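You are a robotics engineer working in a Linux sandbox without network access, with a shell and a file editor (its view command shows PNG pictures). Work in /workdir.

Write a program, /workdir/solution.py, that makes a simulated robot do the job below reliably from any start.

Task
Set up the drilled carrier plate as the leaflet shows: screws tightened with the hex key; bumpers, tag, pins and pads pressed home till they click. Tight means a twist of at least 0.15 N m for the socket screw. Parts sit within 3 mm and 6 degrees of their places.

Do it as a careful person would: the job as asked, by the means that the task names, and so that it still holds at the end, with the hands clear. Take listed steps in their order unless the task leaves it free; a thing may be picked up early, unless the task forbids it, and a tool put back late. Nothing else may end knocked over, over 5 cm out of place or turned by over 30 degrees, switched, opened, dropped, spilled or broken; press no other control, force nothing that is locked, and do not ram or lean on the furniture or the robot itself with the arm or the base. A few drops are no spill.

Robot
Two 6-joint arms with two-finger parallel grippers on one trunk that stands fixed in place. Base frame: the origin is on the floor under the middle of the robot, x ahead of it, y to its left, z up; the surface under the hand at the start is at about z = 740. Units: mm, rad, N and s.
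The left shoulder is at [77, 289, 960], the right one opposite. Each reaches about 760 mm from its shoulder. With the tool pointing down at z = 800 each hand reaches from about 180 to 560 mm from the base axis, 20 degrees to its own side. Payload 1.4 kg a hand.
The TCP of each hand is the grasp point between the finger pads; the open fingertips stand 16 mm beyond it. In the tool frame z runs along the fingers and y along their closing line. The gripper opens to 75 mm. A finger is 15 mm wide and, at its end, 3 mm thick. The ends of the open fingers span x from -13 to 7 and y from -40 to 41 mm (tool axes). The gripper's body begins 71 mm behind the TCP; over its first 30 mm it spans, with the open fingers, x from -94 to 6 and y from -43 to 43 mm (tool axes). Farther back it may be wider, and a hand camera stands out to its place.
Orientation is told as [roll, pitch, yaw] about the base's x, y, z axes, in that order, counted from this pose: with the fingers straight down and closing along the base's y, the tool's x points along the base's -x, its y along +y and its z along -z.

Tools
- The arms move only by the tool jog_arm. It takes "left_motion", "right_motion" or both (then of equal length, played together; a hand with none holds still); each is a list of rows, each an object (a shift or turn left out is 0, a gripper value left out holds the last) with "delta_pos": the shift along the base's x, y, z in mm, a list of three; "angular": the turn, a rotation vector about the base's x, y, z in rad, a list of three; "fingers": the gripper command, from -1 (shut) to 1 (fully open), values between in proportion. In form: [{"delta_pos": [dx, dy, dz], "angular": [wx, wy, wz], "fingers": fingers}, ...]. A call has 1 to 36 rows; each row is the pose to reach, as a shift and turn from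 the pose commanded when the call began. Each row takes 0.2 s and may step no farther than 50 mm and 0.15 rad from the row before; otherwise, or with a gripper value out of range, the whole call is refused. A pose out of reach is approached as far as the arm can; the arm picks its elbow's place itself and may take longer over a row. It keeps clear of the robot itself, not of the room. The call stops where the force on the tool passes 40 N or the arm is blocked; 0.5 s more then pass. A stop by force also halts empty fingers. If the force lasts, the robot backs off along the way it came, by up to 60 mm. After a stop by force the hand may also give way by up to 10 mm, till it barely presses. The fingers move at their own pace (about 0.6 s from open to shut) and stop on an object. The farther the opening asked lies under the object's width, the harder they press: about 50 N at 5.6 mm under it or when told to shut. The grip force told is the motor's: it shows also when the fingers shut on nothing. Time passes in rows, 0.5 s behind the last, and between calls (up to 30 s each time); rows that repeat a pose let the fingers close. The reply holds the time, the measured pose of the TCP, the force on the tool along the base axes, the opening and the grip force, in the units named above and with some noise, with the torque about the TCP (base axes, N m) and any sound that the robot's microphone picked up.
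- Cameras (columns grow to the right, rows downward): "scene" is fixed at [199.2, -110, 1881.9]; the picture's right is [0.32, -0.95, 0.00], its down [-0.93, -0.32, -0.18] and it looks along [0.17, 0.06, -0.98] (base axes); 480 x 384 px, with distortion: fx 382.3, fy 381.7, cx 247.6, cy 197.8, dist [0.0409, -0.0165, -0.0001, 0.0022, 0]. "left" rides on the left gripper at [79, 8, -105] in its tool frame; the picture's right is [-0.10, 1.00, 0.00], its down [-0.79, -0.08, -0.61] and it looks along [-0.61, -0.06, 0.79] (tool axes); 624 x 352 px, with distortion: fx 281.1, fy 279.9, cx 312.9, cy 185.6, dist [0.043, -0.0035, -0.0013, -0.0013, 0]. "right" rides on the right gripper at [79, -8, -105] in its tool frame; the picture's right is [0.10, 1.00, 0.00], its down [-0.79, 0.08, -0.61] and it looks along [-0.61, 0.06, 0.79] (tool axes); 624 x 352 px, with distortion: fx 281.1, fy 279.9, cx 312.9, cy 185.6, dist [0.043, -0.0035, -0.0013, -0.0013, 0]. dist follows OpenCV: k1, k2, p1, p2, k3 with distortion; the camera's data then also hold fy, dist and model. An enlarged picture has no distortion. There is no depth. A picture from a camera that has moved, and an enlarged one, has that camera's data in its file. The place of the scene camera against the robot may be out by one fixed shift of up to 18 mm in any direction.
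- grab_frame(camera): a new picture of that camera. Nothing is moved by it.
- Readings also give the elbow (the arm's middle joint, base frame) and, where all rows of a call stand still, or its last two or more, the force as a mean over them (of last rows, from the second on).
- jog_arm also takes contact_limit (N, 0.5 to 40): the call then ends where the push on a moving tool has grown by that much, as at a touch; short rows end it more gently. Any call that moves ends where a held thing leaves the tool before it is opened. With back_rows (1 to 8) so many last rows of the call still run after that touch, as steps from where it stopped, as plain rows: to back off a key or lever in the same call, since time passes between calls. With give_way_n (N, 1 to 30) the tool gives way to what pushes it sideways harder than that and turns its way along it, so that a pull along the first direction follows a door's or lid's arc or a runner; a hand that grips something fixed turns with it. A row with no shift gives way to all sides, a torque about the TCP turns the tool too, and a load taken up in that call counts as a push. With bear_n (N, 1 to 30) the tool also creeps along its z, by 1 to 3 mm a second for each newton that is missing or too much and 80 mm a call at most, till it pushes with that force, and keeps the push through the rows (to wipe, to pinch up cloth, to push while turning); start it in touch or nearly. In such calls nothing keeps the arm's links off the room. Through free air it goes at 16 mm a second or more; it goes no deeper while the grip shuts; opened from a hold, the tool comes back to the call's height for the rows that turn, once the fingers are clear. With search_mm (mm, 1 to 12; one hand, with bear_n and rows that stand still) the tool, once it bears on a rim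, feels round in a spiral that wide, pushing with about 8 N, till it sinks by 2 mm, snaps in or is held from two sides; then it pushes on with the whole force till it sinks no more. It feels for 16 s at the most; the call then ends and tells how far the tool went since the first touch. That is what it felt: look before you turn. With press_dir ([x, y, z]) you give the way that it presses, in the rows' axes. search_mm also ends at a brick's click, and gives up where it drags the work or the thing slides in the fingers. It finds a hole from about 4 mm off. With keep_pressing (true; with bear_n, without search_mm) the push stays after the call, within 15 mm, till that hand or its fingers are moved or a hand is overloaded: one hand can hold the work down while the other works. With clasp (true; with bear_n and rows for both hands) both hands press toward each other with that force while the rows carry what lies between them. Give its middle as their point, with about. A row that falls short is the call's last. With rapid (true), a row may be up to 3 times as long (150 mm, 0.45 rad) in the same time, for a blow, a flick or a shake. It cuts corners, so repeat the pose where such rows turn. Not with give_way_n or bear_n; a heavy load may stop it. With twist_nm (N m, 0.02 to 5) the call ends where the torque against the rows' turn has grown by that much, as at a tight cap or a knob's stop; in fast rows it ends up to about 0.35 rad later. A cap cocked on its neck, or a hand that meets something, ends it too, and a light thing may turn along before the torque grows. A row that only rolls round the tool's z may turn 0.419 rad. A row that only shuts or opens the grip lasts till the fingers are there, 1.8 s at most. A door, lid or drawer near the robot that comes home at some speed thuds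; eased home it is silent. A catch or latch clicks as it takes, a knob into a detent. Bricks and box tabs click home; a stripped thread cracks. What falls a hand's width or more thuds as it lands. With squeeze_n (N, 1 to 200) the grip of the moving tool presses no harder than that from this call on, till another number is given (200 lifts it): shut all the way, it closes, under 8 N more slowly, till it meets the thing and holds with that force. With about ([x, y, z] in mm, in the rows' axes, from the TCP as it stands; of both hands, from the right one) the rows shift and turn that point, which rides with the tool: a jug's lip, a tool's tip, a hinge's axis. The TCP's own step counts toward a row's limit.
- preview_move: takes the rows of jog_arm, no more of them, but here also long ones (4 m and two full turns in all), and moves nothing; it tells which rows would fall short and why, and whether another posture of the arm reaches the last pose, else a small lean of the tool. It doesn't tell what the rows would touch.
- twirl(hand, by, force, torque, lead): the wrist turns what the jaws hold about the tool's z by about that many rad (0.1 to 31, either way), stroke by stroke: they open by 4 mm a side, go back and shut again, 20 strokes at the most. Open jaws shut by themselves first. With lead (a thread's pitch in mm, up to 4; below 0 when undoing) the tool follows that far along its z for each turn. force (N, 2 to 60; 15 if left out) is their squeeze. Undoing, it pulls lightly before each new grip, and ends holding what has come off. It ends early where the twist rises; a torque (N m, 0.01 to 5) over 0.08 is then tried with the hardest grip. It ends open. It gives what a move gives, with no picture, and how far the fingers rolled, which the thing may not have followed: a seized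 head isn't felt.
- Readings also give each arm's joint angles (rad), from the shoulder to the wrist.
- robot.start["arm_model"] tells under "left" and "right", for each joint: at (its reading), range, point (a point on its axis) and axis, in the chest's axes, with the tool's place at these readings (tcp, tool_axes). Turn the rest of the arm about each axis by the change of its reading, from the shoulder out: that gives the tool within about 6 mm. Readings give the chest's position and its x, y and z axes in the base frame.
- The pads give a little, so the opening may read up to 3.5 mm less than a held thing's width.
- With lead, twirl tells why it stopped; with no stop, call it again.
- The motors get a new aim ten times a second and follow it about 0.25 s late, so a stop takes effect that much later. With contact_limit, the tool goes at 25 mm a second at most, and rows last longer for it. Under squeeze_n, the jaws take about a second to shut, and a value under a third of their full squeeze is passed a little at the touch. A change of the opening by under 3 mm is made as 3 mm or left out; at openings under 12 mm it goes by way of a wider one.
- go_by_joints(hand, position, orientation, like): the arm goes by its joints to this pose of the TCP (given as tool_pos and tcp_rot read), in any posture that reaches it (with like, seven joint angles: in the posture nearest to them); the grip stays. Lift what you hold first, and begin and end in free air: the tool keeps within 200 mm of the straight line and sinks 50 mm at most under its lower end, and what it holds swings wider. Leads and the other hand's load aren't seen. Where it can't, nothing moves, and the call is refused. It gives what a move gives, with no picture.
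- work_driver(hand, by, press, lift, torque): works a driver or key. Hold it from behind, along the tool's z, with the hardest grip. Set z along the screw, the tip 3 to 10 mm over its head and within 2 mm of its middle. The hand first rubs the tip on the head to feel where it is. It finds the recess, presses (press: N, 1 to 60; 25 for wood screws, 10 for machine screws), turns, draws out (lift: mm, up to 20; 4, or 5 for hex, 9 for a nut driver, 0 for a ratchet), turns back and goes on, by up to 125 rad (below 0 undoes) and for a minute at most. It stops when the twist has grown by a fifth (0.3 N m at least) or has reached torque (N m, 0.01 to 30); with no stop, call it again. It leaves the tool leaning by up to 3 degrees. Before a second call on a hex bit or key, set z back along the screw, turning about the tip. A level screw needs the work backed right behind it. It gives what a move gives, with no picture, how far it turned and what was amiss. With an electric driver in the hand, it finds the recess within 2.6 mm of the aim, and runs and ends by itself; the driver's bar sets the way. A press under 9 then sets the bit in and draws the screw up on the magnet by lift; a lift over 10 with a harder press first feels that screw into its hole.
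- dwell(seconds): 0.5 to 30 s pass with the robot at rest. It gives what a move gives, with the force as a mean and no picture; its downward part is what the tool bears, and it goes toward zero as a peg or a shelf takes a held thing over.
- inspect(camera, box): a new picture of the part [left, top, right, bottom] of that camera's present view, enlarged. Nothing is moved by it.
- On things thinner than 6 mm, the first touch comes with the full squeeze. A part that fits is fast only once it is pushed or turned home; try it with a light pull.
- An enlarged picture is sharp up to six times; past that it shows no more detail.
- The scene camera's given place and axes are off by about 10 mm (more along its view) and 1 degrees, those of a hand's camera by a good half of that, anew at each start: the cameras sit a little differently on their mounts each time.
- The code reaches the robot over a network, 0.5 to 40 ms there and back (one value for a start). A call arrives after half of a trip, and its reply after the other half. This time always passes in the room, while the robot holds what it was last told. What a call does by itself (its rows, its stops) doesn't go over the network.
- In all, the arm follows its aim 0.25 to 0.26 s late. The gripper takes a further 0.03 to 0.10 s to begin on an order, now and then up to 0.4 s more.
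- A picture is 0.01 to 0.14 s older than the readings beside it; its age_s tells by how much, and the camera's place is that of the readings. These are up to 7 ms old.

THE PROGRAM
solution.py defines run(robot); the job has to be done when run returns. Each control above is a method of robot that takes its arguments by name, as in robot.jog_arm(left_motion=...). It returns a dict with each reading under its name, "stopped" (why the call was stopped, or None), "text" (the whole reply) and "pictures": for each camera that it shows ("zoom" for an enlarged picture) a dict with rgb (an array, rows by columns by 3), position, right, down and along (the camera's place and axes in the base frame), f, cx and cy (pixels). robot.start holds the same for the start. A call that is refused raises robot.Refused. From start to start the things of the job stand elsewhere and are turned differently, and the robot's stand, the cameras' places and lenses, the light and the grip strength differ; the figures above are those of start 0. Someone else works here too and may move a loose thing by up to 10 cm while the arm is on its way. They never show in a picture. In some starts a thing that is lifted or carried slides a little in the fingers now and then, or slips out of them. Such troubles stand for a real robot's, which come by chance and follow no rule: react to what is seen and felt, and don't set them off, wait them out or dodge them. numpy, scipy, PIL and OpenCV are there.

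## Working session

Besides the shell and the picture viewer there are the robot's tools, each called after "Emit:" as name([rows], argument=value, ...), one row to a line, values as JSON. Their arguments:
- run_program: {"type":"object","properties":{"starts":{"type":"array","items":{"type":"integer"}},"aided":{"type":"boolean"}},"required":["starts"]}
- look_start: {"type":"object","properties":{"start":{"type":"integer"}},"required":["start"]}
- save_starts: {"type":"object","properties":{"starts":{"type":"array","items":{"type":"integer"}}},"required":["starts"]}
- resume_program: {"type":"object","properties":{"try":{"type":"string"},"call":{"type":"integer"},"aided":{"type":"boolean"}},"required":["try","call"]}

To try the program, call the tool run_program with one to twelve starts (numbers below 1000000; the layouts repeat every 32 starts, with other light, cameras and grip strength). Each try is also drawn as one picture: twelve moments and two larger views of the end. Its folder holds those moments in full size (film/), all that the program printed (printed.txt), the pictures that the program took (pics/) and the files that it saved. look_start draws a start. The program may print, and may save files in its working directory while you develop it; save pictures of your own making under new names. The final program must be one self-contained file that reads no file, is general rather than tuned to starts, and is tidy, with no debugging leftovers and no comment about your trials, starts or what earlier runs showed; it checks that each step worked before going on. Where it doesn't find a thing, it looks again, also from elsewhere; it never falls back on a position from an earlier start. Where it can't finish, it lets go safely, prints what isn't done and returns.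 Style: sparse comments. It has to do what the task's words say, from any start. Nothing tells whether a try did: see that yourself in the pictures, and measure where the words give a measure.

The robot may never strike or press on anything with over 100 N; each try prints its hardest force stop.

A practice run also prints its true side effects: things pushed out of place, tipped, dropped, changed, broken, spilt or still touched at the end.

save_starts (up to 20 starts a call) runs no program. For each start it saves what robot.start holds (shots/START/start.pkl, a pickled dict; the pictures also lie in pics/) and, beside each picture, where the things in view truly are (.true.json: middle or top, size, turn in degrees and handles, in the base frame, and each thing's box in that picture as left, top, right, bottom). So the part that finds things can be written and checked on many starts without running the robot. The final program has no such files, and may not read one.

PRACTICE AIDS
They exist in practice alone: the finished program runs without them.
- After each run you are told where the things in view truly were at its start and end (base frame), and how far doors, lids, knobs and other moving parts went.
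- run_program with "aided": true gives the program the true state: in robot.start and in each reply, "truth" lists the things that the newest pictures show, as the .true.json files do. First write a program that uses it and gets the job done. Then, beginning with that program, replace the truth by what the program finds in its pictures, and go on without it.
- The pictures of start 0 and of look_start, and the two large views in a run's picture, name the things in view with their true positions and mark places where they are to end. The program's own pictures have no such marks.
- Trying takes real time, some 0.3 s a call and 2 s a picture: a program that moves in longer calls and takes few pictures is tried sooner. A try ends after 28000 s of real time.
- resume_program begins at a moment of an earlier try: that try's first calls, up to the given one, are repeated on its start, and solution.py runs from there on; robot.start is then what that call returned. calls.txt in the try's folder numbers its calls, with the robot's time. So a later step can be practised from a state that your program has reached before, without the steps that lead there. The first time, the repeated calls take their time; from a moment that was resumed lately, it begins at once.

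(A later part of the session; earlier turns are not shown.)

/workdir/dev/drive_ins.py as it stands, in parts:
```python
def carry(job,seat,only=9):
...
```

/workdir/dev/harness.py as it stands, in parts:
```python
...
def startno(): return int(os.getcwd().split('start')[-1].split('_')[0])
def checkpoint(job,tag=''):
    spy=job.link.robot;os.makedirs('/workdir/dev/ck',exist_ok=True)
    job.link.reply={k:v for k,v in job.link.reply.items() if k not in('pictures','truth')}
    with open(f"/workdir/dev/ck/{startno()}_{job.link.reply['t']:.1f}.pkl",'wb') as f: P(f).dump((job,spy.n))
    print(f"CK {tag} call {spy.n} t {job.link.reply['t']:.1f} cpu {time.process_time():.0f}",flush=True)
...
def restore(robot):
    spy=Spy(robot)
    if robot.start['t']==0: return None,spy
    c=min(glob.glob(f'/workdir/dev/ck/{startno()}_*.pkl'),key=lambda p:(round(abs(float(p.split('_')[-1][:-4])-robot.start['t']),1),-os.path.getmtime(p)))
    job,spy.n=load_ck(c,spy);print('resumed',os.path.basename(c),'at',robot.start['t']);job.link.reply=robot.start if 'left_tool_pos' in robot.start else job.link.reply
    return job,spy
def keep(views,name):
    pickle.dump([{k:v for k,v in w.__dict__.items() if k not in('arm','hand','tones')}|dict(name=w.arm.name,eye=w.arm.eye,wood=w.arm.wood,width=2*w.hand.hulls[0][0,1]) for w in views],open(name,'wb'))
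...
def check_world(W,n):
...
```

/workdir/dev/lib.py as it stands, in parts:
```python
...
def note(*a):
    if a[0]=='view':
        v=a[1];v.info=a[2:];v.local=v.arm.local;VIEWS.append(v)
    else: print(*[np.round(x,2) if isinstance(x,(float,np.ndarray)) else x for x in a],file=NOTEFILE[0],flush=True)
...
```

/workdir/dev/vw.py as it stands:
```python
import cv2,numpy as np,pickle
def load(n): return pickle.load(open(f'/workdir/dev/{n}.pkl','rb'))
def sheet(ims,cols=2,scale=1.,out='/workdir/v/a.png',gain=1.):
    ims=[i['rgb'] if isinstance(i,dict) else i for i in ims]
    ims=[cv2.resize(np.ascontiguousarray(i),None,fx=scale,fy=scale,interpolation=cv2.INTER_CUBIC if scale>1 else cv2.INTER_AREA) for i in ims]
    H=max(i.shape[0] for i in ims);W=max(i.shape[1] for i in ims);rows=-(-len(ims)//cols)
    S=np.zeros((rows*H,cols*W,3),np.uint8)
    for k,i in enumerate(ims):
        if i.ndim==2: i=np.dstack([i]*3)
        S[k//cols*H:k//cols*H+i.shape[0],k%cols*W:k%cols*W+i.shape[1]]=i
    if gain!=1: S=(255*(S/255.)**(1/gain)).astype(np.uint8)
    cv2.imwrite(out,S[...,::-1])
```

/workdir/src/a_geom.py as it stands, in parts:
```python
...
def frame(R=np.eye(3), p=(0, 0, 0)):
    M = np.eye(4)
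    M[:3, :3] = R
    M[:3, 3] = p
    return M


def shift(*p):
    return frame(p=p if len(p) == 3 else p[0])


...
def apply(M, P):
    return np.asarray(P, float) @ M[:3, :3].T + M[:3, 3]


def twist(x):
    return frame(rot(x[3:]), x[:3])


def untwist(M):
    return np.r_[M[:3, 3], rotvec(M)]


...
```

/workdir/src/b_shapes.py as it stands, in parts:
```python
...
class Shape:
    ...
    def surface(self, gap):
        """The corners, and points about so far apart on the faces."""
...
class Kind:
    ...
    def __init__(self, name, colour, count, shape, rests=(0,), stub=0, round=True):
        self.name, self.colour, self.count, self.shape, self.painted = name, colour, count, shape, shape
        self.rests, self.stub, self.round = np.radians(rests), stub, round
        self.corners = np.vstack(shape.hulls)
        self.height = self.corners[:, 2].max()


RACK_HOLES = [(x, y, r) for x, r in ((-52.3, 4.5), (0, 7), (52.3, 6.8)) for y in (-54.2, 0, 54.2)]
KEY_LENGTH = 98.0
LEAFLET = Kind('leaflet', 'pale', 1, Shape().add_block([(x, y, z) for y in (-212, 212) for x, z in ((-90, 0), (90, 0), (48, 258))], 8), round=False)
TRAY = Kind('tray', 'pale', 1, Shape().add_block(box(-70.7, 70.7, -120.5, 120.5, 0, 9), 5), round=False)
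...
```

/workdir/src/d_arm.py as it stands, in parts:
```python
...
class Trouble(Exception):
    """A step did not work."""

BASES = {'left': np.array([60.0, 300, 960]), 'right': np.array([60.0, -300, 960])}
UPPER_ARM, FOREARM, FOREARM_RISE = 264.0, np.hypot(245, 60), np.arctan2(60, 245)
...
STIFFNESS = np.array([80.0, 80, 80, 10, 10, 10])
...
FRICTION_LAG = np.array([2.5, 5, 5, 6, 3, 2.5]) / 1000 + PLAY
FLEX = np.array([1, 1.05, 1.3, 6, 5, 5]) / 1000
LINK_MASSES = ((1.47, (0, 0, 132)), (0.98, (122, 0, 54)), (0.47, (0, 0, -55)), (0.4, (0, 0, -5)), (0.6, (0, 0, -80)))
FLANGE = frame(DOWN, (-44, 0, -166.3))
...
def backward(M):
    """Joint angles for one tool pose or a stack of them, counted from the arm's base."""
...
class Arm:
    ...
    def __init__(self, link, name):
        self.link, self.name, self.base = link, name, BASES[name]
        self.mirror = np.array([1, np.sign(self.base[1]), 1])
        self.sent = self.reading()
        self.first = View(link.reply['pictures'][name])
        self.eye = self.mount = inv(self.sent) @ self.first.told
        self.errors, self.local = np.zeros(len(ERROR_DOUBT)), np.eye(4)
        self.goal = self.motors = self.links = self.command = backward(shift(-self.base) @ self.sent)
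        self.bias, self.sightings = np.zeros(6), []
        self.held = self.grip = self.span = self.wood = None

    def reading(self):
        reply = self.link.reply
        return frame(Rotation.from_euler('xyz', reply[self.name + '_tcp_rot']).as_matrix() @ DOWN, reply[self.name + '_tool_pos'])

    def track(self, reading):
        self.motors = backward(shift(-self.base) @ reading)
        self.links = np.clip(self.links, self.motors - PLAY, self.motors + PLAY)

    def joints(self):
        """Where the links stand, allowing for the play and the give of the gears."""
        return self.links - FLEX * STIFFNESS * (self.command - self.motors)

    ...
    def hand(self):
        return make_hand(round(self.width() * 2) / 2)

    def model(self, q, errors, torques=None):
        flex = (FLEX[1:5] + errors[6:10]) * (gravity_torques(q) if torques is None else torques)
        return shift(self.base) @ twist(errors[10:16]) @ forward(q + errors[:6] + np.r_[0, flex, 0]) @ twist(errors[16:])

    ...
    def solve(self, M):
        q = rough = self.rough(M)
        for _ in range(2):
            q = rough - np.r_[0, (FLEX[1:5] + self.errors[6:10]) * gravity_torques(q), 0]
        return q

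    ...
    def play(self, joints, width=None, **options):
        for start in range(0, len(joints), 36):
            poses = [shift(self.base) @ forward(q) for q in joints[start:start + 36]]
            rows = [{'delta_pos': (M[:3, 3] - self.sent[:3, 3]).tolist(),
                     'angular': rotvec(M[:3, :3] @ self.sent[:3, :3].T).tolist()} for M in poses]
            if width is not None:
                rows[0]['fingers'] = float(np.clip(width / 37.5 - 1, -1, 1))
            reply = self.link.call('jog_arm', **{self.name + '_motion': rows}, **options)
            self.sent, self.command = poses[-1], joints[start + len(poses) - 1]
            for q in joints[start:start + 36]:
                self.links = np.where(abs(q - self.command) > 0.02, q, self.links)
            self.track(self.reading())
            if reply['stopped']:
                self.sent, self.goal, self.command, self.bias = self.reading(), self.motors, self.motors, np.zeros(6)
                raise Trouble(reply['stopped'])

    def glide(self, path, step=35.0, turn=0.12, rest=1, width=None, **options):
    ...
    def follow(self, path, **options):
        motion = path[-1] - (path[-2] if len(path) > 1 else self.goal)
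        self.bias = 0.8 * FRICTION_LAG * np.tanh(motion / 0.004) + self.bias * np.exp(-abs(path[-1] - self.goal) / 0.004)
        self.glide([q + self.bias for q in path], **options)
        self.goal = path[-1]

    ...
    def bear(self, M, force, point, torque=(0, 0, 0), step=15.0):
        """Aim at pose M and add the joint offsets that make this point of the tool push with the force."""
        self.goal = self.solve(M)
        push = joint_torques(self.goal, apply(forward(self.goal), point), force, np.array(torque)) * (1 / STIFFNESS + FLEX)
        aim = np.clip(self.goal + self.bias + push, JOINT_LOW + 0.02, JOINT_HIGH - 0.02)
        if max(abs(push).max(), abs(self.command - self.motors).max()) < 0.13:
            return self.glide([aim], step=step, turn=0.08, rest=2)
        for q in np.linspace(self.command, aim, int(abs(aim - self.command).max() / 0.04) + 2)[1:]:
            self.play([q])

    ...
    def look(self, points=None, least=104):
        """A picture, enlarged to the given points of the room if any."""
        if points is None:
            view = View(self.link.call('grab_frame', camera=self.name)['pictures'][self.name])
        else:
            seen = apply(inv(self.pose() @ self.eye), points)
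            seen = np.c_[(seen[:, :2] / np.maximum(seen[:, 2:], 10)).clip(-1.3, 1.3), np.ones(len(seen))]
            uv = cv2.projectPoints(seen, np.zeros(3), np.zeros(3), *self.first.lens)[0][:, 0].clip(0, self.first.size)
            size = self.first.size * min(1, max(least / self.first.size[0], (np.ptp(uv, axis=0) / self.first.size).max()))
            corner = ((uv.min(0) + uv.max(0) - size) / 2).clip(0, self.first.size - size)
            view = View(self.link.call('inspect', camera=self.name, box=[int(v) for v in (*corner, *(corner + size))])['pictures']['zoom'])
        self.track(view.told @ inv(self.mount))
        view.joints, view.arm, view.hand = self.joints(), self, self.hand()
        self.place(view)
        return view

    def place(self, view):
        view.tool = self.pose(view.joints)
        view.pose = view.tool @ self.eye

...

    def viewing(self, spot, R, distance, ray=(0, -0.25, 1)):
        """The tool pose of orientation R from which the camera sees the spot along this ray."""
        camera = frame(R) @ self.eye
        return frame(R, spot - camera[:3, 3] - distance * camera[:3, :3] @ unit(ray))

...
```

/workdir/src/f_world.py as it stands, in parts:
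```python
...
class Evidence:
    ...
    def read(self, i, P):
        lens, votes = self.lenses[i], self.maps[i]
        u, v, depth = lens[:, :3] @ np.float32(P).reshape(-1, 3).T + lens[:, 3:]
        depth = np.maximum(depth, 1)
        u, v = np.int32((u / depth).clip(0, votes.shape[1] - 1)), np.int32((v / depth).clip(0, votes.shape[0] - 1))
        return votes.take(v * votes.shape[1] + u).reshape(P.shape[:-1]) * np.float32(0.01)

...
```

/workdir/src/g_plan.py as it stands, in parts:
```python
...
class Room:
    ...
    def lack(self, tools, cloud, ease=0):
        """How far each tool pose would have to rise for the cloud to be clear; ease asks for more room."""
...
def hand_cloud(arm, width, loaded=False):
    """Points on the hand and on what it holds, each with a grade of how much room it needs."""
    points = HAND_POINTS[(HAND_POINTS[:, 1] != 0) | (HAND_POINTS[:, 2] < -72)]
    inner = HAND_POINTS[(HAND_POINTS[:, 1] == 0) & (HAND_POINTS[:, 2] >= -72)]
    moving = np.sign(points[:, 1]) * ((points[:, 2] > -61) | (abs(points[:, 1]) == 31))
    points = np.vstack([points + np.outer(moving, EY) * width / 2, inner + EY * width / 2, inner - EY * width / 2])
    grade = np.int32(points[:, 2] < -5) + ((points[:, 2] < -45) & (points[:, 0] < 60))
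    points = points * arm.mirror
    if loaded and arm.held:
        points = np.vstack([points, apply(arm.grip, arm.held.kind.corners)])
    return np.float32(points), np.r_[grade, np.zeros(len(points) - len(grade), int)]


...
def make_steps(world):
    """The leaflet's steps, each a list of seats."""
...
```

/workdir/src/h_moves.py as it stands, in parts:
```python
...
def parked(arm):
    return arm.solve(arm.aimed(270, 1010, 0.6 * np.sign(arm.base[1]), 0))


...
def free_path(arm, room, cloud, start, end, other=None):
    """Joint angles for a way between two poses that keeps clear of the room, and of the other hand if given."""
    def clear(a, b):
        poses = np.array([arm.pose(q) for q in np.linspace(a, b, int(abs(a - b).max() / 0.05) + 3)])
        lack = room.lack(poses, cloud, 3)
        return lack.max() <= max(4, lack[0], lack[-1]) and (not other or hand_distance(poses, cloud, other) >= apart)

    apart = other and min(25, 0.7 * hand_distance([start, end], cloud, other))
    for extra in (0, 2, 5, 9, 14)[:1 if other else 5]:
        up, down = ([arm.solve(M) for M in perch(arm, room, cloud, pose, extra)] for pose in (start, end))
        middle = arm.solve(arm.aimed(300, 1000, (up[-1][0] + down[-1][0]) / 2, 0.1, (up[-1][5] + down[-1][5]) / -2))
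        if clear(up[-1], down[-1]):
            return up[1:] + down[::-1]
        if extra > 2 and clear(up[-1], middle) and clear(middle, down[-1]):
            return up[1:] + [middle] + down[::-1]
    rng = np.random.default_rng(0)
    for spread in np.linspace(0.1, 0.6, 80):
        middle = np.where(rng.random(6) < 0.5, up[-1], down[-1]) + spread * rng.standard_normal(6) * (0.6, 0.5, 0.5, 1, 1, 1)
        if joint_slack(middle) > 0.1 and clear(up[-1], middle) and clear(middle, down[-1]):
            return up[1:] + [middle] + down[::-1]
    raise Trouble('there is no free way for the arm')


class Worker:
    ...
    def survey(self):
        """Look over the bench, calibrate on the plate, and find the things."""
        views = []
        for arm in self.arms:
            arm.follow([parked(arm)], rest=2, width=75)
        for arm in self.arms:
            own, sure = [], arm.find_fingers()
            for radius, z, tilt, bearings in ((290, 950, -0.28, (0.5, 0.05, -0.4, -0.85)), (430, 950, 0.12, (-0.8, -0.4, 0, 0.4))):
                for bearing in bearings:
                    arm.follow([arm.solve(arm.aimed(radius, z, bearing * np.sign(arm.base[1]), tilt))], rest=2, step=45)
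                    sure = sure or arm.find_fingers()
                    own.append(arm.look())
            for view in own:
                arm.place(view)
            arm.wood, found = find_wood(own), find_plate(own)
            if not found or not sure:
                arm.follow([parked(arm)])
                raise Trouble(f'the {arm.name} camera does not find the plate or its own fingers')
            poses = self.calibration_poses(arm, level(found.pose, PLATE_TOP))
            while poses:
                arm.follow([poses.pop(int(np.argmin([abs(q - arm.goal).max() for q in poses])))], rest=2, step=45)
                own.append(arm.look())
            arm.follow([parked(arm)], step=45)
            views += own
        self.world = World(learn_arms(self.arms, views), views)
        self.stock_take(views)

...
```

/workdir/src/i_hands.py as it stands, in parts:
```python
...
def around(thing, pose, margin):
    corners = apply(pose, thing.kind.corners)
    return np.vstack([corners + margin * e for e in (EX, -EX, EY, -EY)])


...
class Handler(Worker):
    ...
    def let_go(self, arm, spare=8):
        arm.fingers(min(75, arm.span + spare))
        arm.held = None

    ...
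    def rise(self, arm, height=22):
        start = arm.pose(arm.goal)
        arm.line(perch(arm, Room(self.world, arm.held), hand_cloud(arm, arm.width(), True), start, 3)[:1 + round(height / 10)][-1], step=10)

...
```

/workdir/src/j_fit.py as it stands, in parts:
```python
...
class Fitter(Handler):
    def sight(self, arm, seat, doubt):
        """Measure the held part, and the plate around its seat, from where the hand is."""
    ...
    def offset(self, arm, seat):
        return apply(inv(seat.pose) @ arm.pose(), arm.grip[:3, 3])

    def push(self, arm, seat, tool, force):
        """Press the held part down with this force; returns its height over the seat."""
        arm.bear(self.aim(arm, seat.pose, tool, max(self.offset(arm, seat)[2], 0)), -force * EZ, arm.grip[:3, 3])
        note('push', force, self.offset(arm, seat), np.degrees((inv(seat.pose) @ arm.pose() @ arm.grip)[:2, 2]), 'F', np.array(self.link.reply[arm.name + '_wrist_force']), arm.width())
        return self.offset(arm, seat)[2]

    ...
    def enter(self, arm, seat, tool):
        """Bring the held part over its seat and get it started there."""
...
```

```bash
cd /workdir/dev; cat > t51.py <<'E'
from lib import *
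D=pickle.load(open('pairs0.pkl','rb'))
k=np.array([1,1,1,1000,1000,1000])
m=inv(D[0][2])@D[0][3]
for r0,v0,r1,v1,r2,q,c in D:
    print(np.round((r1-r0)[:3,3],1),np.round((r2-r1)[:3,3],1),'pic',np.round((v1@inv(m)-v0@inv(m))[:3,3],1),'| r1-v1 tool',np.round(untwist(inv(r1)@v1@inv(m))*k,1),'base',np.round((v1@inv(m)-r1)[:3,3],1))
E
python3 t51.py
```

```text
[-0.1  0.2 -0.1] [0. 0. 0.] pic [-0.1  0.1 -0.1] | r1-v1 tool [ 0. -0.  0.  0.  0.  0.] base [ 0. -0.  0.]
[0. 0. 0.] [-0.1  0.   0. ] pic [-0.   0.1 -0. ] | r1-v1 tool [-0.5  1.4 -0.3 -1.1 -0.4 -0.4] base [-1.1  1.   0. ]
[0.3 0.2 0.2] [0. 0. 0.] pic [0.4 0.1 0.2] | r1-v1 tool [ 0.1  1.3 -0.2 -1.3  0.6 -0.8] base [-1.   0.9  0.2]
[0. 0. 0.] [0. 0. 0.] pic [-0. -0. -0.] | r1-v1 tool [-0.1 -0.  -0.3 -1.1  0.8 -0.6] base [-0.  -0.   0.3]
[ 0.   0.  -0.1] [0. 0. 0.] pic [-0.1 -0.  -0. ] | r1-v1 tool [-0.1  0.6 -0.5 -1.2  0.5  0.1] base [-0.3  0.6  0.4]
[0.1 0.  0. ] [0. 0. 0.] pic [-0.  0.  0.] | r1-v1 tool [-0.2  0.9 -0.9 -0.5  0.2  0.5] base [-0.9  0.6  0.8]
[-0.1  0.   0. ] [ 0.   0.  -0.1] pic [-0.   0.  -0.1] | r1-v1 tool [-0.8  0.  -0.3  0.6  0.7  0.4] base [ 0.3 -0.4  0.6]
[0.  0.1 0. ] [0. 0. 0.] pic [0. 0. 0.] | r1-v1 tool [-0.2  0.1 -0.5 -0.   0.4 -0.6] base [-0.2 -0.   0.5]
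[0. 0. 0.] [0. 0. 0.] pic [-0.  0. -0.] | r1-v1 tool [-0.2 -0.2 -0.2 -0.6  0.5  0.2] base [-0.  -0.3  0.3]
[0.1 0.1 0. ] [0. 0. 0.] pic [0.1 0.1 0. ] | r1-v1 tool [ 0.   1.4 -0.2 -2.8 -0.1 -0.1] base [-0.9  1.   0.1]
[-0.1  0.1 -0.2] [0. 0. 0.] pic [-0.1  0.1 -0.2] | r1-v1 tool [ 0.1  0.9 -0.3 -0.4 -0.6  0.3] base [-0.4  0.8  0.2]
[-0.1  0.   0. ] [0. 0. 0.] pic [-0.  -0.1 -0. ] | r1-v1 tool [-0.3 -0.3 -0.4 -1.2  1.1 -0.3] base [-0.  -0.3  0.4]
[-0.1  0.   0. ] [ 0.   0.  -0.1] pic [-0.  0. -0.] | r1-v1 tool [-0.4 -0.2 -0.5 -0.4 -0.  -0.9] base [-0.1 -0.2  0.6]
[0. 0. 0.] [0. 0. 0.] pic [ 0.  0. -0.] | r1-v1 tool [ 0.1  0.3 -0.2 -0.1  0.5 -0.3] base [-0.   0.3  0.2]
```

```bash
cd /workdir/dev; cat >> t51.py <<'E'
print()
B=shift(-BASES['right']);prev=None
for r0,v0,r1,v1,r2,q,c in D:
    a,b=backward(B@r1),backward(B@v1@inv(m))
    print('q',a,'pic-rep',np.round((b-a)*1000,1),'cmd-rep',np.round((c-a)*1000,1),'dir',np.sign(a-prev).astype(int) if prev is not None else '', 'jq-rep',np.round((q[0]-a[0])*1000,1));prev=a
E
python3 t51.py | tail -14
```

```text
q [-0.63  0.39 -0.27 -0.04  0.01  0.43] pic-rep [-0. -0.  0.  0. -0.  0.] cmd-rep [ -27.9  246.9 -255.2  108.3    8.4  430.7] dir  jq-rep -1.3
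q [ 0.44  0.25 -0.17 -0.42 -0.04  0.7 ] pic-rep [ 3.3 -1.9  2.1  0.4  0.  -2.7] cmd-rep [-94.5  31.4  54.5   1.3   6.9 494.6] dir [ 1 -1  1 -1 -1  1] jq-rep -0.3
q [ 0.53  0.62 -0.59 -0.05 -0.02  0.24] pic-rep [ 2.7 -1.2  1.3  0.8  1.1 -1.9] cmd-rep [-65.3 142.7 -74.5 108.8  36.7 385.2] dir [ 1  1 -1  1  1 -1] jq-rep 1.1
q [ 0.07  0.12 -0.15 -0.09 -0.17 -0.66] pic-rep [-0.8  0.2 -1.4  1.   1.4  1.4] cmd-rep [-149.6  114.8   -2.4  -47.2  163.2  457. ] dir [-1 -1  1 -1 -1 -1] jq-rep -0.9
q [ 0.35 -0.24  0.44 -0.67 -0.18 -0.15] pic-rep [ 1.9  0.3 -2.1  2.5  0.4 -1.9] cmd-rep [-148.7  140.5  -24.6   15.3  154.7  451.3] dir [ 1 -1  1 -1 -1  1] jq-rep 0.6
q [ 0.75 -0.03  0.03 -0.51 -0.15 -0.02] pic-rep [ 3.2  0.1 -3.4  3.9 -1.  -3.3] cmd-rep [-107.3   75.8    7.8   69.4  125.2  416.6] dir [ 1  1 -1  1  1  1] jq-rep 0.2
q [-0.52 -0.07  0.23 -0.68 -0.16 -0.32] pic-rep [-0.5  2.8 -5.4  3.4 -0.1 -0.1] cmd-rep [ -86.7  226.  -142.1   36.6  160.3  382.9] dir [-1 -1  1 -1 -1 -1] jq-rep 1.1
q [ 0.59 -0.23  0.39 -0.76 -0.24 -0.86] pic-rep [ 0.1 -0.2 -2.2  2.6  0.3  0.5] cmd-rep [-205.1   51.4   57.   -77.3  275.6  486.3] dir [ 1 -1  1 -1 -1 -1] jq-rep -0.5
q [ 0.13  0.26 -0.17 -0.23 -0.18 -0.74] pic-rep [-1.1 -0.1 -1.1  0.9  1.   0.9] cmd-rep [-135.1  134.1  -41.9  -30.6  176.9  451.4] dir [-1  1 -1  1  1  1] jq-rep -0.3
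q [ 0.21  0.54 -0.53 -0.06  0.02  0.53] pic-rep [ 1.9 -1.9  2.3  0.8  2.3 -1.7] cmd-rep [ -53.   183.6 -137.9  135.8   -8.   386.9] dir [ 1  1 -1  1  1  1] jq-rep 0.5
q [ 0.32  0.55 -0.55 -0.04 -0.05  0.04] pic-rep [ 2.1 -1.1  0.7  0.   0.3 -2.3] cmd-rep [  65.7  202.5 -173.2  146.    42.1 -483.1] dir [ 1  1 -1  1 -1 -1] jq-rep 0.2
q [ 0.12  0.15 -0.07 -0.18 -0.15 -0.73] pic-rep [-1.9  0.1 -1.8  1.5  1.8  2.2] cmd-rep [  49.6   -3.6  138.   -44.1  149.7 -475.3] dir [-1 -1  1 -1 -1 -1] jq-rep -0.3
q [-0.76  0.14  0.04 -0.63 -0.04 -0.11] pic-rep [-0.7  0.4 -2.8  2.3  0.7  1.5] cmd-rep [   2.8  -40.3  152.1   50.3   66.8 -411.6] dir [-1 -1  1 -1  1  1] jq-rep 0.5
q [ 0.36  0.23 -0.11 -0.35 -0.12 -0.61] pic-rep [ 0.7  0.8 -1.9  1.6  0.2 -0.4] cmd-rep [  49.7   89.8   26.7    0.7  129.  -466. ] dir [ 1  1 -1  1 -1 -1] jq-rep 0.1
```

```bash
cd /workdir; grep -v "grab_frame\|dwell" runs/020_start0/log.txt | cut -c1-420
```

```text
1 jog_arm 3.6 {'left_motion': 15} 
2 jog_arm 5.9 {'right_motion': 9} 
3 jog_arm 7.4 {'right_motion': 11} right hand out of reach, approached as far as the arm can: row 5 (row 5: joint 4 at its end (1 is at the shoulder); short by 7.0 mm and 0.052 rad)
8 jog_arm 13.8 {'right_motion': 16} 
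13 jog_arm 18.2 {'right_motion': 9} right hand out of reach, approached as far as the arm can: row 6 (row 6: joint 4 at its end (1 is at the shoulder); short by 8.0 mm and 0.07 rad)
18 jog_arm 24.6 {'right_motion': 16} 
23 jog_arm 29.9 {'right_motion': 11} 
28 jog_arm 34.9 {'right_motion': 9} 
33 jog_arm 41.4 {'right_motion': 17} 
38 jog_arm 47.6 {'right_motion': 15} 
43 jog_arm 52.5 {'right_motion': 9} 
48 jog_arm 58.9 {'right_motion': 16} 
53 jog_arm 63.0 {'right_motion': 14} right hand out of reach, approached as far as the arm can: row 5 (row 5: joint 4 at its end (1 is at the shoulder); short by 7.0 mm and 0.052 rad)
58 jog_arm 68.6 {'right_motion': 12} 
63 jog_arm 74.3 {'right_motion': 13} 
68 jog_arm 80.7 {'right_motion': 16} 
```

```bash
cd /workdir/dev; cat > t52.py <<'E'
from lib import *
D=pickle.load(open('pairs0.pkl','rb'))
k=np.array([1,1,1,1000,1000,1000])
m=inv(D[0][2])@D[0][3]
def res(x,mode):
    out=[]
    for r0,v0,r1,v1,r2,q,c in D:
        R=r1.copy()
        if mode==0: R[:3,3]+=x[:3]
        elif mode==1: R=frame(rot(x[3:6]/1000)@R[:3,:3],R[:3,3]+x[:3])
        elif mode==2: R=frame(Rotation.from_euler('xyz',Rotation.from_matrix(R[:3,:3]@DOWN).as_euler('xyz')+x[3:6]/1000).as_matrix()@DOWN,R[:3,3]+x[:3])
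        out.append(untwist(inv(R)@v1@inv(m@twist(x[6:]/k)))*k*(1,1,1,.3,.3,.3))
    return np.array(out).ravel()
for mode in (0,1,2):
    s=least_squares(res,np.zeros(12),args=(mode,));print(mode,s.x,s.fun.reshape(-1,6).std(0)/(1,1,1,.3,.3,.3))
E
python3 t52.py
```

```text
0 [-1.03 -0.21  0.17 -5.08  0.85 -1.59  0.48  0.75  0.61  0.22  0.7   0.32] [0.11 0.15 0.14 0.8  0.46 0.43]
1 [-1.03 -0.21  0.17  0.42  0.66 -0.7   0.44  0.68  0.61 -0.32  1.01 -0.35] [0.11 0.15 0.14 0.66 0.38 0.43]
2 [-1.03 -0.21  0.17 -1.97 -0.69 -0.77  0.19  0.81  0.61  0.68  2.91  1.09] [0.1  0.15 0.14 0.75 0.49 0.42]
```

```bash
cd /workdir; python3 - <<'E'
import re
def sub(f,a,b,n=1):
    s=open(f).read();assert a in s,(f,a);open(f,'w').write(s.replace(a,b) if n==0 else s.replace(a,b,n))
f='src/d_arm.py'
sub(f,"FLEX = np.array([1, 1.05, 1.3, 6, 5, 5]) / 1000\n","GIVE = np.array([1, 0.75, 0.6, 4.9, 5, 5]) / 1000\nSAG = np.array([1.05, 2.5, 6, 4]) / 1000\n")
sub(f,"self.links - FLEX * STIFFNESS","self.links - GIVE * STIFFNESS")
sub(f,"(FLEX[1:5] + errors[6:10])","(SAG + errors[6:10])")
sub(f,"(FLEX[1:5] + self.errors[6:10])","(SAG + self.errors[6:10])")
sub(f,"(1 / STIFFNESS + FLEX)","(1 / STIFFNESS + GIVE)")
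sub(f,"""            if reply['stopped']:
                self.sent, self.goal, self.command, self.bias = self.reading(), self.motors, self.motors, np.zeros(6)
                raise Trouble(reply['stopped'])
""","""            if reply['stopped'] or 'out of reach' in reply['text']:
                self.sent, self.goal, self.command, self.bias = self.reading(), self.motors, self.motors, np.zeros(6)
                raise Stopped(reply['stopped'] or 'the arm fell short')
""")
sub(f,'''BASES = {''','''class Stopped(Trouble):
    """A move ended early."""


BASES = {''')
sub(f,"self.bias, self.sightings = np.zeros(6), []","self.bias, self.skew, self.sightings = np.zeros(6), np.zeros(3), []")
sub(f,"""        self.track(view.told @ inv(self.mount))
        view.joints, view.arm, view.hand = self.joints(), self, self.hand()
""","""        self.track(shift(-self.skew) @ view.told @ inv(self.mount))
        view.joints, view.motors, view.reading, view.arm, view.hand = self.joints(), self.motors, self.reading(), self, self.hand()
""")
sub(f,"""    def viewing(self""","""    def match_readings(self, views):
        \"\"\"The poses told with the pictures and with the readings differ by a fixed shift; measure it.\"\"\"
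        A = np.vstack([np.c_[np.eye(3), view.reading[:3, :3]] for view in views] + [0.1 * np.eye(3, 6)])
        x = np.linalg.lstsq(A, np.concatenate([(view.told - view.reading)[:3, 3] for view in views] + [np.zeros(3)]), rcond=None)[0]
        self.skew, self.mount = x[:3], frame(self.mount[:3, :3], x[3:])
        for view in views:
            view.joints = view.joints + backward(shift(-self.base - self.skew) @ view.told @ inv(self.mount)) - view.motors
            self.place(view)

    def viewing(self""")
f='src/h_moves.py'
sub(f,"""            arm.follow([parked(arm)], step=45)
""","""            arm.follow([parked(arm)], step=45)
            arm.match_readings(own)
""")
sub(f,"return lack.max() <= max(4, lack[0], lack[-1]) and","return lack.max() <= max(-8, lack[0], lack[-1]) and")
sub(f,"for extra in (0, 2, 5, 9, 14)[:1 if other else 5]:","for extra in (0,) if other else (2, 5, 9, 14):")
f='src/g_plan.py'
sub(f,"points = np.vstack([points, apply(arm.grip, arm.held.kind.corners)])","points = np.vstack([points, apply(arm.grip, arm.held.kind.cloud)])")
f='src/b_shapes.py'
sub(f,"""        self.height = self.corners[:, 2].max()
""","""        self.height = self.corners[:, 2].max()

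    @functools.cached_property
    def cloud(self):
        return self.shape.surface(8)
""")
E
cat src/e_plate.py; sed -n 92,148p src/f_world.py; sed -n 192,242p src/f_world.py
```

```text
# ---------------------------------------------------------------- finding the plate

TABLE = 740.0
PLATE_TOP = TABLE + PLATE_HEIGHT


def level(M, z):
    return frame(rz(heading(M[:3, 0])), (M[0, 3], M[1, 3], z))


def own_hand(view):
    return [(view.hand, view.tool, 2)]


def plate_pivot(view, plate):
    """The middle of the part of the plate that the view shows."""
    rows = visible_edges(PLATE, plate, view, view.pose, own_hand(view))
    return shift(rows[:, :3].mean(0)) if len(rows) > 120 else None


def fit_plate(view, plate, doubts):
    found = None
    for mm, rad in doubts:
        pivot = plate_pivot(view, plate)
        if pivot is None:
            return None
        found = fit(PLATE, plate, [(view, view.pose)], [mm] * 3 + [rad] * 3, plate @ pivot, own_hand)
        found.view, found.pivot, plate = view, pivot, found.pose
    return found if found.score > 0.5 and found.count > 120 else None


def find_plate(views):
    """Look for the red stripe, and fit the plate beside it."""
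    guesses = []
    for view in views:
        r, g, b = view.blurred(1).transpose(2, 0, 1) + 3
        _, labels, stats, _ = cv2.connectedComponentsWithStats(np.uint8((g < 0.55 * r) & (b < 0.55 * r) & (b > 0.65 * g) & (r > 25)))
        for i in np.flatnonzero(stats[:, 4] > 60)[1:]:
            P = view.on_level(np.argwhere(labels == i)[:, ::-1], PLATE_TOP)
            middle, size, turn = cv2.minAreaRect(np.float32(P[:, :2]))
            if 120 < max(size) < 270 and min(size) < 22:
                doubt = abs(max(size) - 200) + norm(view.pose[:2, 3] - middle) / 10
                guesses.append((doubt, view, middle, np.radians(turn + 90 * (size[0] > size[1]))))
    fits = [fit_plate(view, frame(rz(yaw + flip), (*middle, PLATE_TOP)) @ shift(82, 0, 0), ((12, 0.045), (4, 0.02)))
            for _, view, middle, yaw in sorted(guesses, key=lambda guess: guess[0])[:4] for flip in (0, np.pi)]
    return max(filter(None, fits), key=lambda found: found.score * min(found.count, 500), default=None)


def learn_arms(arms, views):
    """Calibrate the arms on all views that show the plate, and return the plate's pose."""
    plate = None
    for arm in arms:
        own = [view for view in views if view.arm is arm]
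        first = find_plate(own)
        if first is None:
            raise Trouble(f'the {arm.name} camera does not find the plate')
        arm.add_sighting(first.view, first, first.pivot)
        plate = calibrate(arms, level(first.pose, PLATE_TOP) if plate is None else plate)
        for view in sorted(own, key=lambda view: norm(view.joints - first.view.joints))[1:]:
            arm.place(view)
            found = fit_plate(view, plate, ((7, 0.025), (2, 0.01)))
            if found:
                arm.add_sighting(view, found, found.pivot)
                plate = calibrate([arm], plate, fixed=arm is not arms[0])
    plate = calibrate(arms, plate)
    for view in views:
        view.arm.place(view)
    return plate
class World:
    """What is known to stand on the bench."""

    def __init__(self, plate, views):
        self.plate, self.things, self.bench = plate, [], None
        grid = np.mgrid[100:1100:10, -900:900:10, TABLE:TABLE + 1].transpose(1, 2, 3, 0)[:, :, 0]
        wood = np.uint8(Evidence(self, views, 'wood', []).mean(grid) > 0.2)
        _, labels, stats, _ = cv2.connectedComponentsWithStats(cv2.morphologyEx(wood, cv2.MORPH_OPEN, np.ones((3, 3), np.uint8)))
        top = apply(inv(plate), grid[np.isin(labels, 1 + np.flatnonzero(stats[1:, 4] > 300))])
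        low, high = np.percentile(top, (0.2, 99.8), axis=0)
        self.bench = Thing(Kind('bench', 'wood', 1, Shape().add_solid(box(low[0] - 5, high[0] + 5, low[1] - 5, high[1] + 5, -1, 0))),
                           level(plate, TABLE))
        for kind in (LEAFLET, TRAY, RACK, BLOCK):
            self.things += self.find_fixture(views, kind)

    def grid(self, step):
        low, high = self.bench.kind.corners.min(0), self.bench.kind.corners.max(0)
        return apply(self.bench.pose, np.mgrid[low[0]:high[0]:step, low[1]:high[1]:step, 0:1].transpose(1, 2, 3, 0)[:, :, 0])

    def all(self, *kinds):
        return [thing for thing in self.things if thing.kind in kinds]

    def floor(self, P):
        z = np.full(P.shape[:-1], TABLE)
        for shape, pose, top in [(PLATE, self.plate, PLATE_TOP)] + [(thing.shape, thing.pose, TABLE + thing.kind.height - (thing.kind is TRAY))
                                                                    for thing in self.all(TRAY, RACK, BLOCK)]:
            z[(abs(apply(inv(pose), P)[..., :2]) < shape.hulls[0].max(0)[:2]).all(-1)] = top
        return z

    def over_hole(self, kind, point):
        holes = [apply(thing.pose, (x, y, 0)) for thing in self.all(RACK) for x, y, _ in RACK_HOLES]
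        return any(norm((hole - point)[:2]) < 18 for hole in (holes if kind is not KEY else [thing.middle() for thing in self.all(BLOCK)]))

    def blind(self, view, colour, known):
        """The pixels that say nothing about a loose thing of this colour."""
        mask = view.outline(view.hand, view.tool, 1.5)
        if self.bench and colour != 'red':
            mask |= ~view.outline(self.bench.shape, self.bench.pose)
        if colour in ('steel', 'pale', 'red', 'wood'):
            mask |= view.outline(PLATE, self.plate, 4)
        for thing in known:
            if thing.kind in (LEAFLET, KEY) or thing.kind.colour in (colour, 'black' * (colour == 'steel')):
                mask |= view.outline(thing.shape, thing.pose, 6 if thing.kind is LEAFLET else 2.5)
        return mask

    def blockers(self, *without):
        """A function that lists what may hide an edge in a view."""
        solid = [(PLATE, self.plate, -0.3)] + [(thing.shape, thing.pose, -0.3 if thing.kind in (TRAY, RACK, BLOCK) else 0.5)
                                               for thing in self.things if thing not in without]
        return lambda view: own_hand(view) + solid

    def refine(self, kind, pose, views, doubt, free=False):
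        """Fit a resting thing's edges to the views; the doubt is that of its place on the floor."""
        middle = apply(pose, kind.shape.middle)
        turn = 1e-3 if kind.round and abs(pose[2, 2]) > 0.999 else 0.1
        sigma = [doubt] * 3 + [0.15] * 3 if free else [doubt, doubt, 0.05, 1e-3, 1e-3, turn]
        return fit(kind.shape, pose, [(view, view.pose) for view in views], sigma, shift(middle), self.blockers(), colour=kind.colour)
    def detect(self, views, kinds, known, around=None, reach=np.inf):
        """The things of these kinds, all of one colour, that the views show apart from the known ones."""
        evidence, grid = Evidence(self, views, kinds[0].colour, known), self.grid(4)
        inside = np.ones(grid.shape[:2], bool) if around is None else norm(grid[..., :2] - around[:2], axis=2) < reach
        grid[inside, 2] = self.floor(grid[inside])
        heights = (8, 57) if KEY in kinds else (5, 16)
        heat = np.full(inside.shape, -1, np.float32)
        heat[inside] = np.max([evidence.mean(grid[inside] + (0, 0, z)) for z in heights], axis=0)
        heat = cv2.GaussianBlur(heat, (0, 0), 0.7)
        found, doubtful = [], []

        def wanted(kind):
            return sum(thing.kind is kind for thing in known + found) < kind.count

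        def accept(guess, least):
            kind = guess.kind
            enough = guess.area > 0.1 * min(len(views), 3) * norm(kind.painted.skin[1], axis=1).sum()
            if wanted(kind) and enough and evidence.rate(kind, guess.x[None], guess.chosen)[0][0] > least * guess.area:
                found.append(Thing(kind, guess.pose, guess.gain / guess.area, guess.edges))
                evidence.explain(found[-1])
                return True

        for _ in range(6 * sum(kind.count for kind in kinds) + 4):
            peak = np.unravel_index(np.argmax(heat), heat.shape)
            if heat[peak] < 0 or not any(map(wanted, kinds)):
                break
            heat[norm(grid[..., :2] - grid[peak][:2], axis=2) < 22] = -1
            if evidence.mean(grid[peak] + np.outer(heights, EZ)).max() > 0:
                best = self.judge(evidence, [guess for kind in filter(wanted, kinds) for guess in self.guesses(evidence, kind, grid[peak])])
                if best and not (best.edges > 0.3 and accept(best, 0.62)):
                    doubtful.append(best)
        for guess in sorted(doubtful, key=lambda guess: -guess.worth):
            accept(guess, 0.3)
        return found

    def coverage(self, view, P):
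        uv = view.project(apply(inv(view.pose), P))
        shown = view.inside(uv, 8)
        shown[shown] = ~view.outline(view.hand, view.tool, 3)[tuple(np.int32(uv[shown]).T[::-1])]
        for thing in self.all(LEAFLET, BLOCK):
            shown &= ~thing.shape.hides(apply(inv(thing.pose), view.pose[:3, 3]), apply(inv(thing.pose), P), 5)
        return shown * np.minimum(1.5, (330 / norm(P - view.pose[:3, 3], axis=1)) ** 2)

    def missing(self):
        return [kind for kind in (KEY, *PARTS) for _ in range(kind.count - len(self.all(kind)))]

    def find_missing(self, views, kinds=(KEY, *PARTS)):
        for colour in ('red', 'orange', 'green', 'brass', 'black', 'steel'):
            missing = [kind for kind in kinds if kind.colour == colour and len(self.all(kind)) < kind.count]
            if missing:
                self.things += self.detect(views, missing, self.things)
```

```bash
cd /workdir; cat > dev/drive.py <<'E'
exec(open('/workdir/dev/drive_ins.py').read().split('def run(robot)')[0])
def run(robot):
    job,spy=restore(robot)
    if job is None:
        job=Handler(spy);job.survey();print(check_world(job.world,startno()),[(x.kind.name,round(x.fill,2)) for x in job.world.things if x.fill<.55],[a.skew for a in job.arms]);checkpoint(job,'survey')
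    job.__class__=Fitter
    W=job.world;steps=make_steps(W)
    for seat in [steps[2][4],steps[4][0],steps[4][2],steps[5][0],steps[3][0],steps[2][0],steps[3][1],steps[2][1]]:
      if any(t.home and norm(t.pose-seat.pose)<1 for t in W.things): continue
      try:
        arm,thing,tool=carry(job,seat)
        job.enter(arm,seat,tool)
        job.link.heard=''
        for F in (5,8,11,14,17,20,24,28,32):
            try: z=job.push(arm,seat,tool,F)
            except Stopped as e: note('stopped',e);break
            if job.link.heard: break
        print(seat.name,seat.kind.name,F,job.link.heard,round(z,1))
        job.push(arm,seat,tool,2);job.sight(arm,seat,1.);note('seated',job.offset(arm,seat));job.push(arm,seat,tool,0)
        job.let_go(arm);thing.pose,thing.home=seat.pose,True
        job.rise(arm)
        note('view',arm.look(around(thing,thing.pose,14)),'after',thing.kind.name,thing.pose)
        checkpoint(job,seat.name+' '+seat.kind.name)
      except Trouble as e:
        print('trouble',seat.name,seat.kind.name,e)
        if any(a.held for a in job.arms): break
      finally: keep(VIEWS,f'/workdir/dev/ins{startno()}b.pkl')
E
rm dev/ck/*
```

```text
(no output)
```

Emit:
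run_program(starts=[0,8])

```text
start 0: the program ran to its end; ended at 600 s after 471 calls; force stops 0; side effects: setup bumper3 is still touched; picture: runs/021_start0/film.png
truly, at the start (base frame, mm): tall rest post middle [414.0, 237.0, 776.0], turned -124.0 degrees; tall rest post middle [291.0, 165.0, 776.0], turned 169.0 degrees; short rest post middle [289.0, 355.0, 766.0], turned 116.0 degrees; short rest post middle [275.0, 302.0, 766.0], turned -35.0 degrees; end guide middle [464.0, -449.0, 749.0], turned -19.0 degrees; end guide middle [655.0, -388.0, 749.0], turned 153.0 degrees; rest pad middle [597.0, -49.0, 747.0], turned 4.0 degrees; rest pad middle [496.0, -141.0, 747.0], turned 92.0 degrees; rest pad middle [340.0, -182.0, 755.0], turned 68.0 degrees; rest pad middle [280.0, -227.0, 747.0], turned -113.0 degrees; thin locating pin middle [407.0, 338.0, 792.0], turned -89.0 degrees; thick locating pin middle [350.0, 500.0, 752.0], turned 113.0 degrees; round data tag middle [442.0, 457.0, 751.0], turned 156.0 degrees; corner bumper middle [413.0, -359.0, 757.0], turned 11.0 degrees; corner bumper middle [498.0, -195.0, 749.0], turned 140.0 degrees; corner bumper middle [572.0, -209.0, 749.0], turned -111.0 degrees
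truly, at the end (base frame, mm): tall rest post middle [414.0, 237.0, 777.0], turned -124.0 degrees; tall rest post middle [498.0, 130.0, 790.0], turned 167.0 degrees; short rest post middle [275.0, 302.0, 766.0], turned -35.0 degrees; end guide middle [464.0, -449.0, 749.0], turned -19.0 degrees; end guide middle [655.0, -388.0, 749.0], turned 153.0 degrees; rest pad middle [597.0, -49.0, 747.0], turned 4.0 degrees; rest pad middle [496.0, -141.0, 747.0], turned 92.0 degrees; rest pad middle [402.0, 130.0, 806.0], turned 73.0 degrees; rest pad middle [280.0, -227.0, 747.0], turned -113.0 degrees; thin locating pin middle [454.0, 90.0, 799.0], turned -39.0 degrees; thick locating pin middle [454.0, 10.0, 799.0], turned 73.0 degrees; round data tag middle [398.0, 76.0, 769.0], turned 34.0 degrees; corner bumper middle [413.0, -359.0, 757.0], turned 11.0 degrees; corner bumper middle [380.0, -84.0, 778.0], turned 136.0 degrees; corner bumper middle [572.0, -209.0, 749.0], turned -111.0 degrees; corner bumper middle [520.0, 184.0, 780.0], turned 120.0 degrees
[] [('thick pin', np.float64(0.52))] [array([-0.56, -0.04,  0.58]), array([-1.04, -0.19,  0.12])]
CK survey call 99 t 220.3 cpu 72
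corner 4 bumper 32  -3.8
CK corner 4 bumper call 143 t 259.6 cpu 75
D gold post 32  -1.9
CK D gold post call 192 t 304.8 cpu 78
A black post 32  -5.3
CK A black post call 250 t 352.9 cpu 82
D pad 14 heard: snap -1.2
CK D pad call 284 t 392.5 cpu 86
thin thin pin 14 heard: snap 1.9
CK thin thin pin call 324 t 433.3 cpu 90
tag tag 17 heard: snap 1.6
CK tag tag call 365 t 475.0 cpu 94
thick thick pin 17 heard: snap 1.5
CK thick thick pin call 430 t 545.1 cpu 102
corner 1 bumper 32  -4.5
trouble corner 1 bumper stopped in row 1 (left hand): the arm was blocked (hand on something outside); the commanded pose is now the measured one

start 8: the program ran to its end; ended at 570 s after 503 calls; force stops 0; side effects: setup pin thick is still touched; picture: runs/021_start8/film.png
truly, at the start (base frame, mm): tall rest post middle [413.0, 245.0, 776.0], turned 91.0 degrees; tall rest post middle [712.0, 87.0, 776.0], turned -88.0 degrees; short rest post middle [395.0, 119.0, 766.0], turned 1.0 degrees; short rest post middle [352.0, 261.0, 766.0], turned -108.0 degrees; end guide middle [497.0, -401.0, 749.0], turned -102.0 degrees; end guide middle [733.0, -219.0, 749.0], turned -11.0 degrees; rest pad middle [662.0, -183.0, 747.0], turned 75.0 degrees; rest pad middle [621.0, -103.0, 747.0], turned -19.0 degrees; rest pad middle [433.0, 45.0, 747.0], turned 54.0 degrees; rest pad middle [426.0, -48.0, 747.0], turned 7.0 degrees; thin locating pin middle [493.0, 357.0, 792.0], turned -89.0 degrees; thick locating pin middle [407.0, 545.0, 752.0], turned 21.0 degrees; round data tag middle [360.0, 341.0, 751.0], turned -179.0 degrees; corner bumper middle [684.0, -54.0, 749.0], turned -38.0 degrees; corner bumper middle [352.0, 38.0, 749.0], turned 133.0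 degrees; corner bumper middle [359.0, -105.0, 749.0], turned 133.0 degrees
truly, at the end (base frame, mm): tall rest post middle [415.0, 227.0, 750.0], turned -107.0 degrees; tall rest post middle [712.0, 87.0, 776.0], turned -88.0 degrees; short rest post middle [395.0, 119.0, 766.0], turned 1.0 degrees; short rest post middle [502.0, 180.0, 781.0], turned -132.0 degrees; end guide middle [497.0, -401.0, 749.0], turned -102.0 degrees; end guide middle [733.0, -219.0, 749.0], turned -11.0 degrees; rest pad middle [662.0, -183.0, 747.0], turned 75.0 degrees; rest pad middle [621.0, -103.0, 747.0], turned -19.0 degrees; rest pad middle [502.0, 180.0, 806.0], turned 59.0 degrees; rest pad middle [426.0, -48.0, 747.0], turned 7.0 degrees; thin locating pin middle [554.0, 140.0, 799.0], turned -87.0 degrees; thick locating pin middle [546.0, 60.0, 813.0], turned 150.0 degrees; round data tag middle [498.0, 126.0, 769.0], turned 61.0 degrees; corner bumper middle [684.0, -54.0, 749.0], turned -38.0 degrees; corner bumper middle [480.0, -34.0, 777.0], turned 76.0 degrees; corner bumper middle [359.0, -105.0, 749.0], turned 133.0 degrees
[] [] [array([-0.51,  0.28,  0.85]), array([-0.97,  0.26,  0.2 ])]
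CK survey call 89 t 176.4 cpu 56
corner 4 bumper 11 heard: snap -1.7
CK corner 4 bumper call 131 t 216.6 cpu 61
D gold post 32  -4.5
CK D gold post call 187 t 265.8 cpu 64
trouble A black post the black post is not where it was
D pad 14 heard: snap -1.0
CK D pad call 229 t 308.2 cpu 70
thin thin pin 17 heard: snap 0.1
CK thin thin pin call 270 t 349.0 cpu 74
tag tag 17 heard: snap 0.6
CK tag tag call 311 t 390.8 cpu 77
trouble thick thick pin the thick pin does not go in at thick
```

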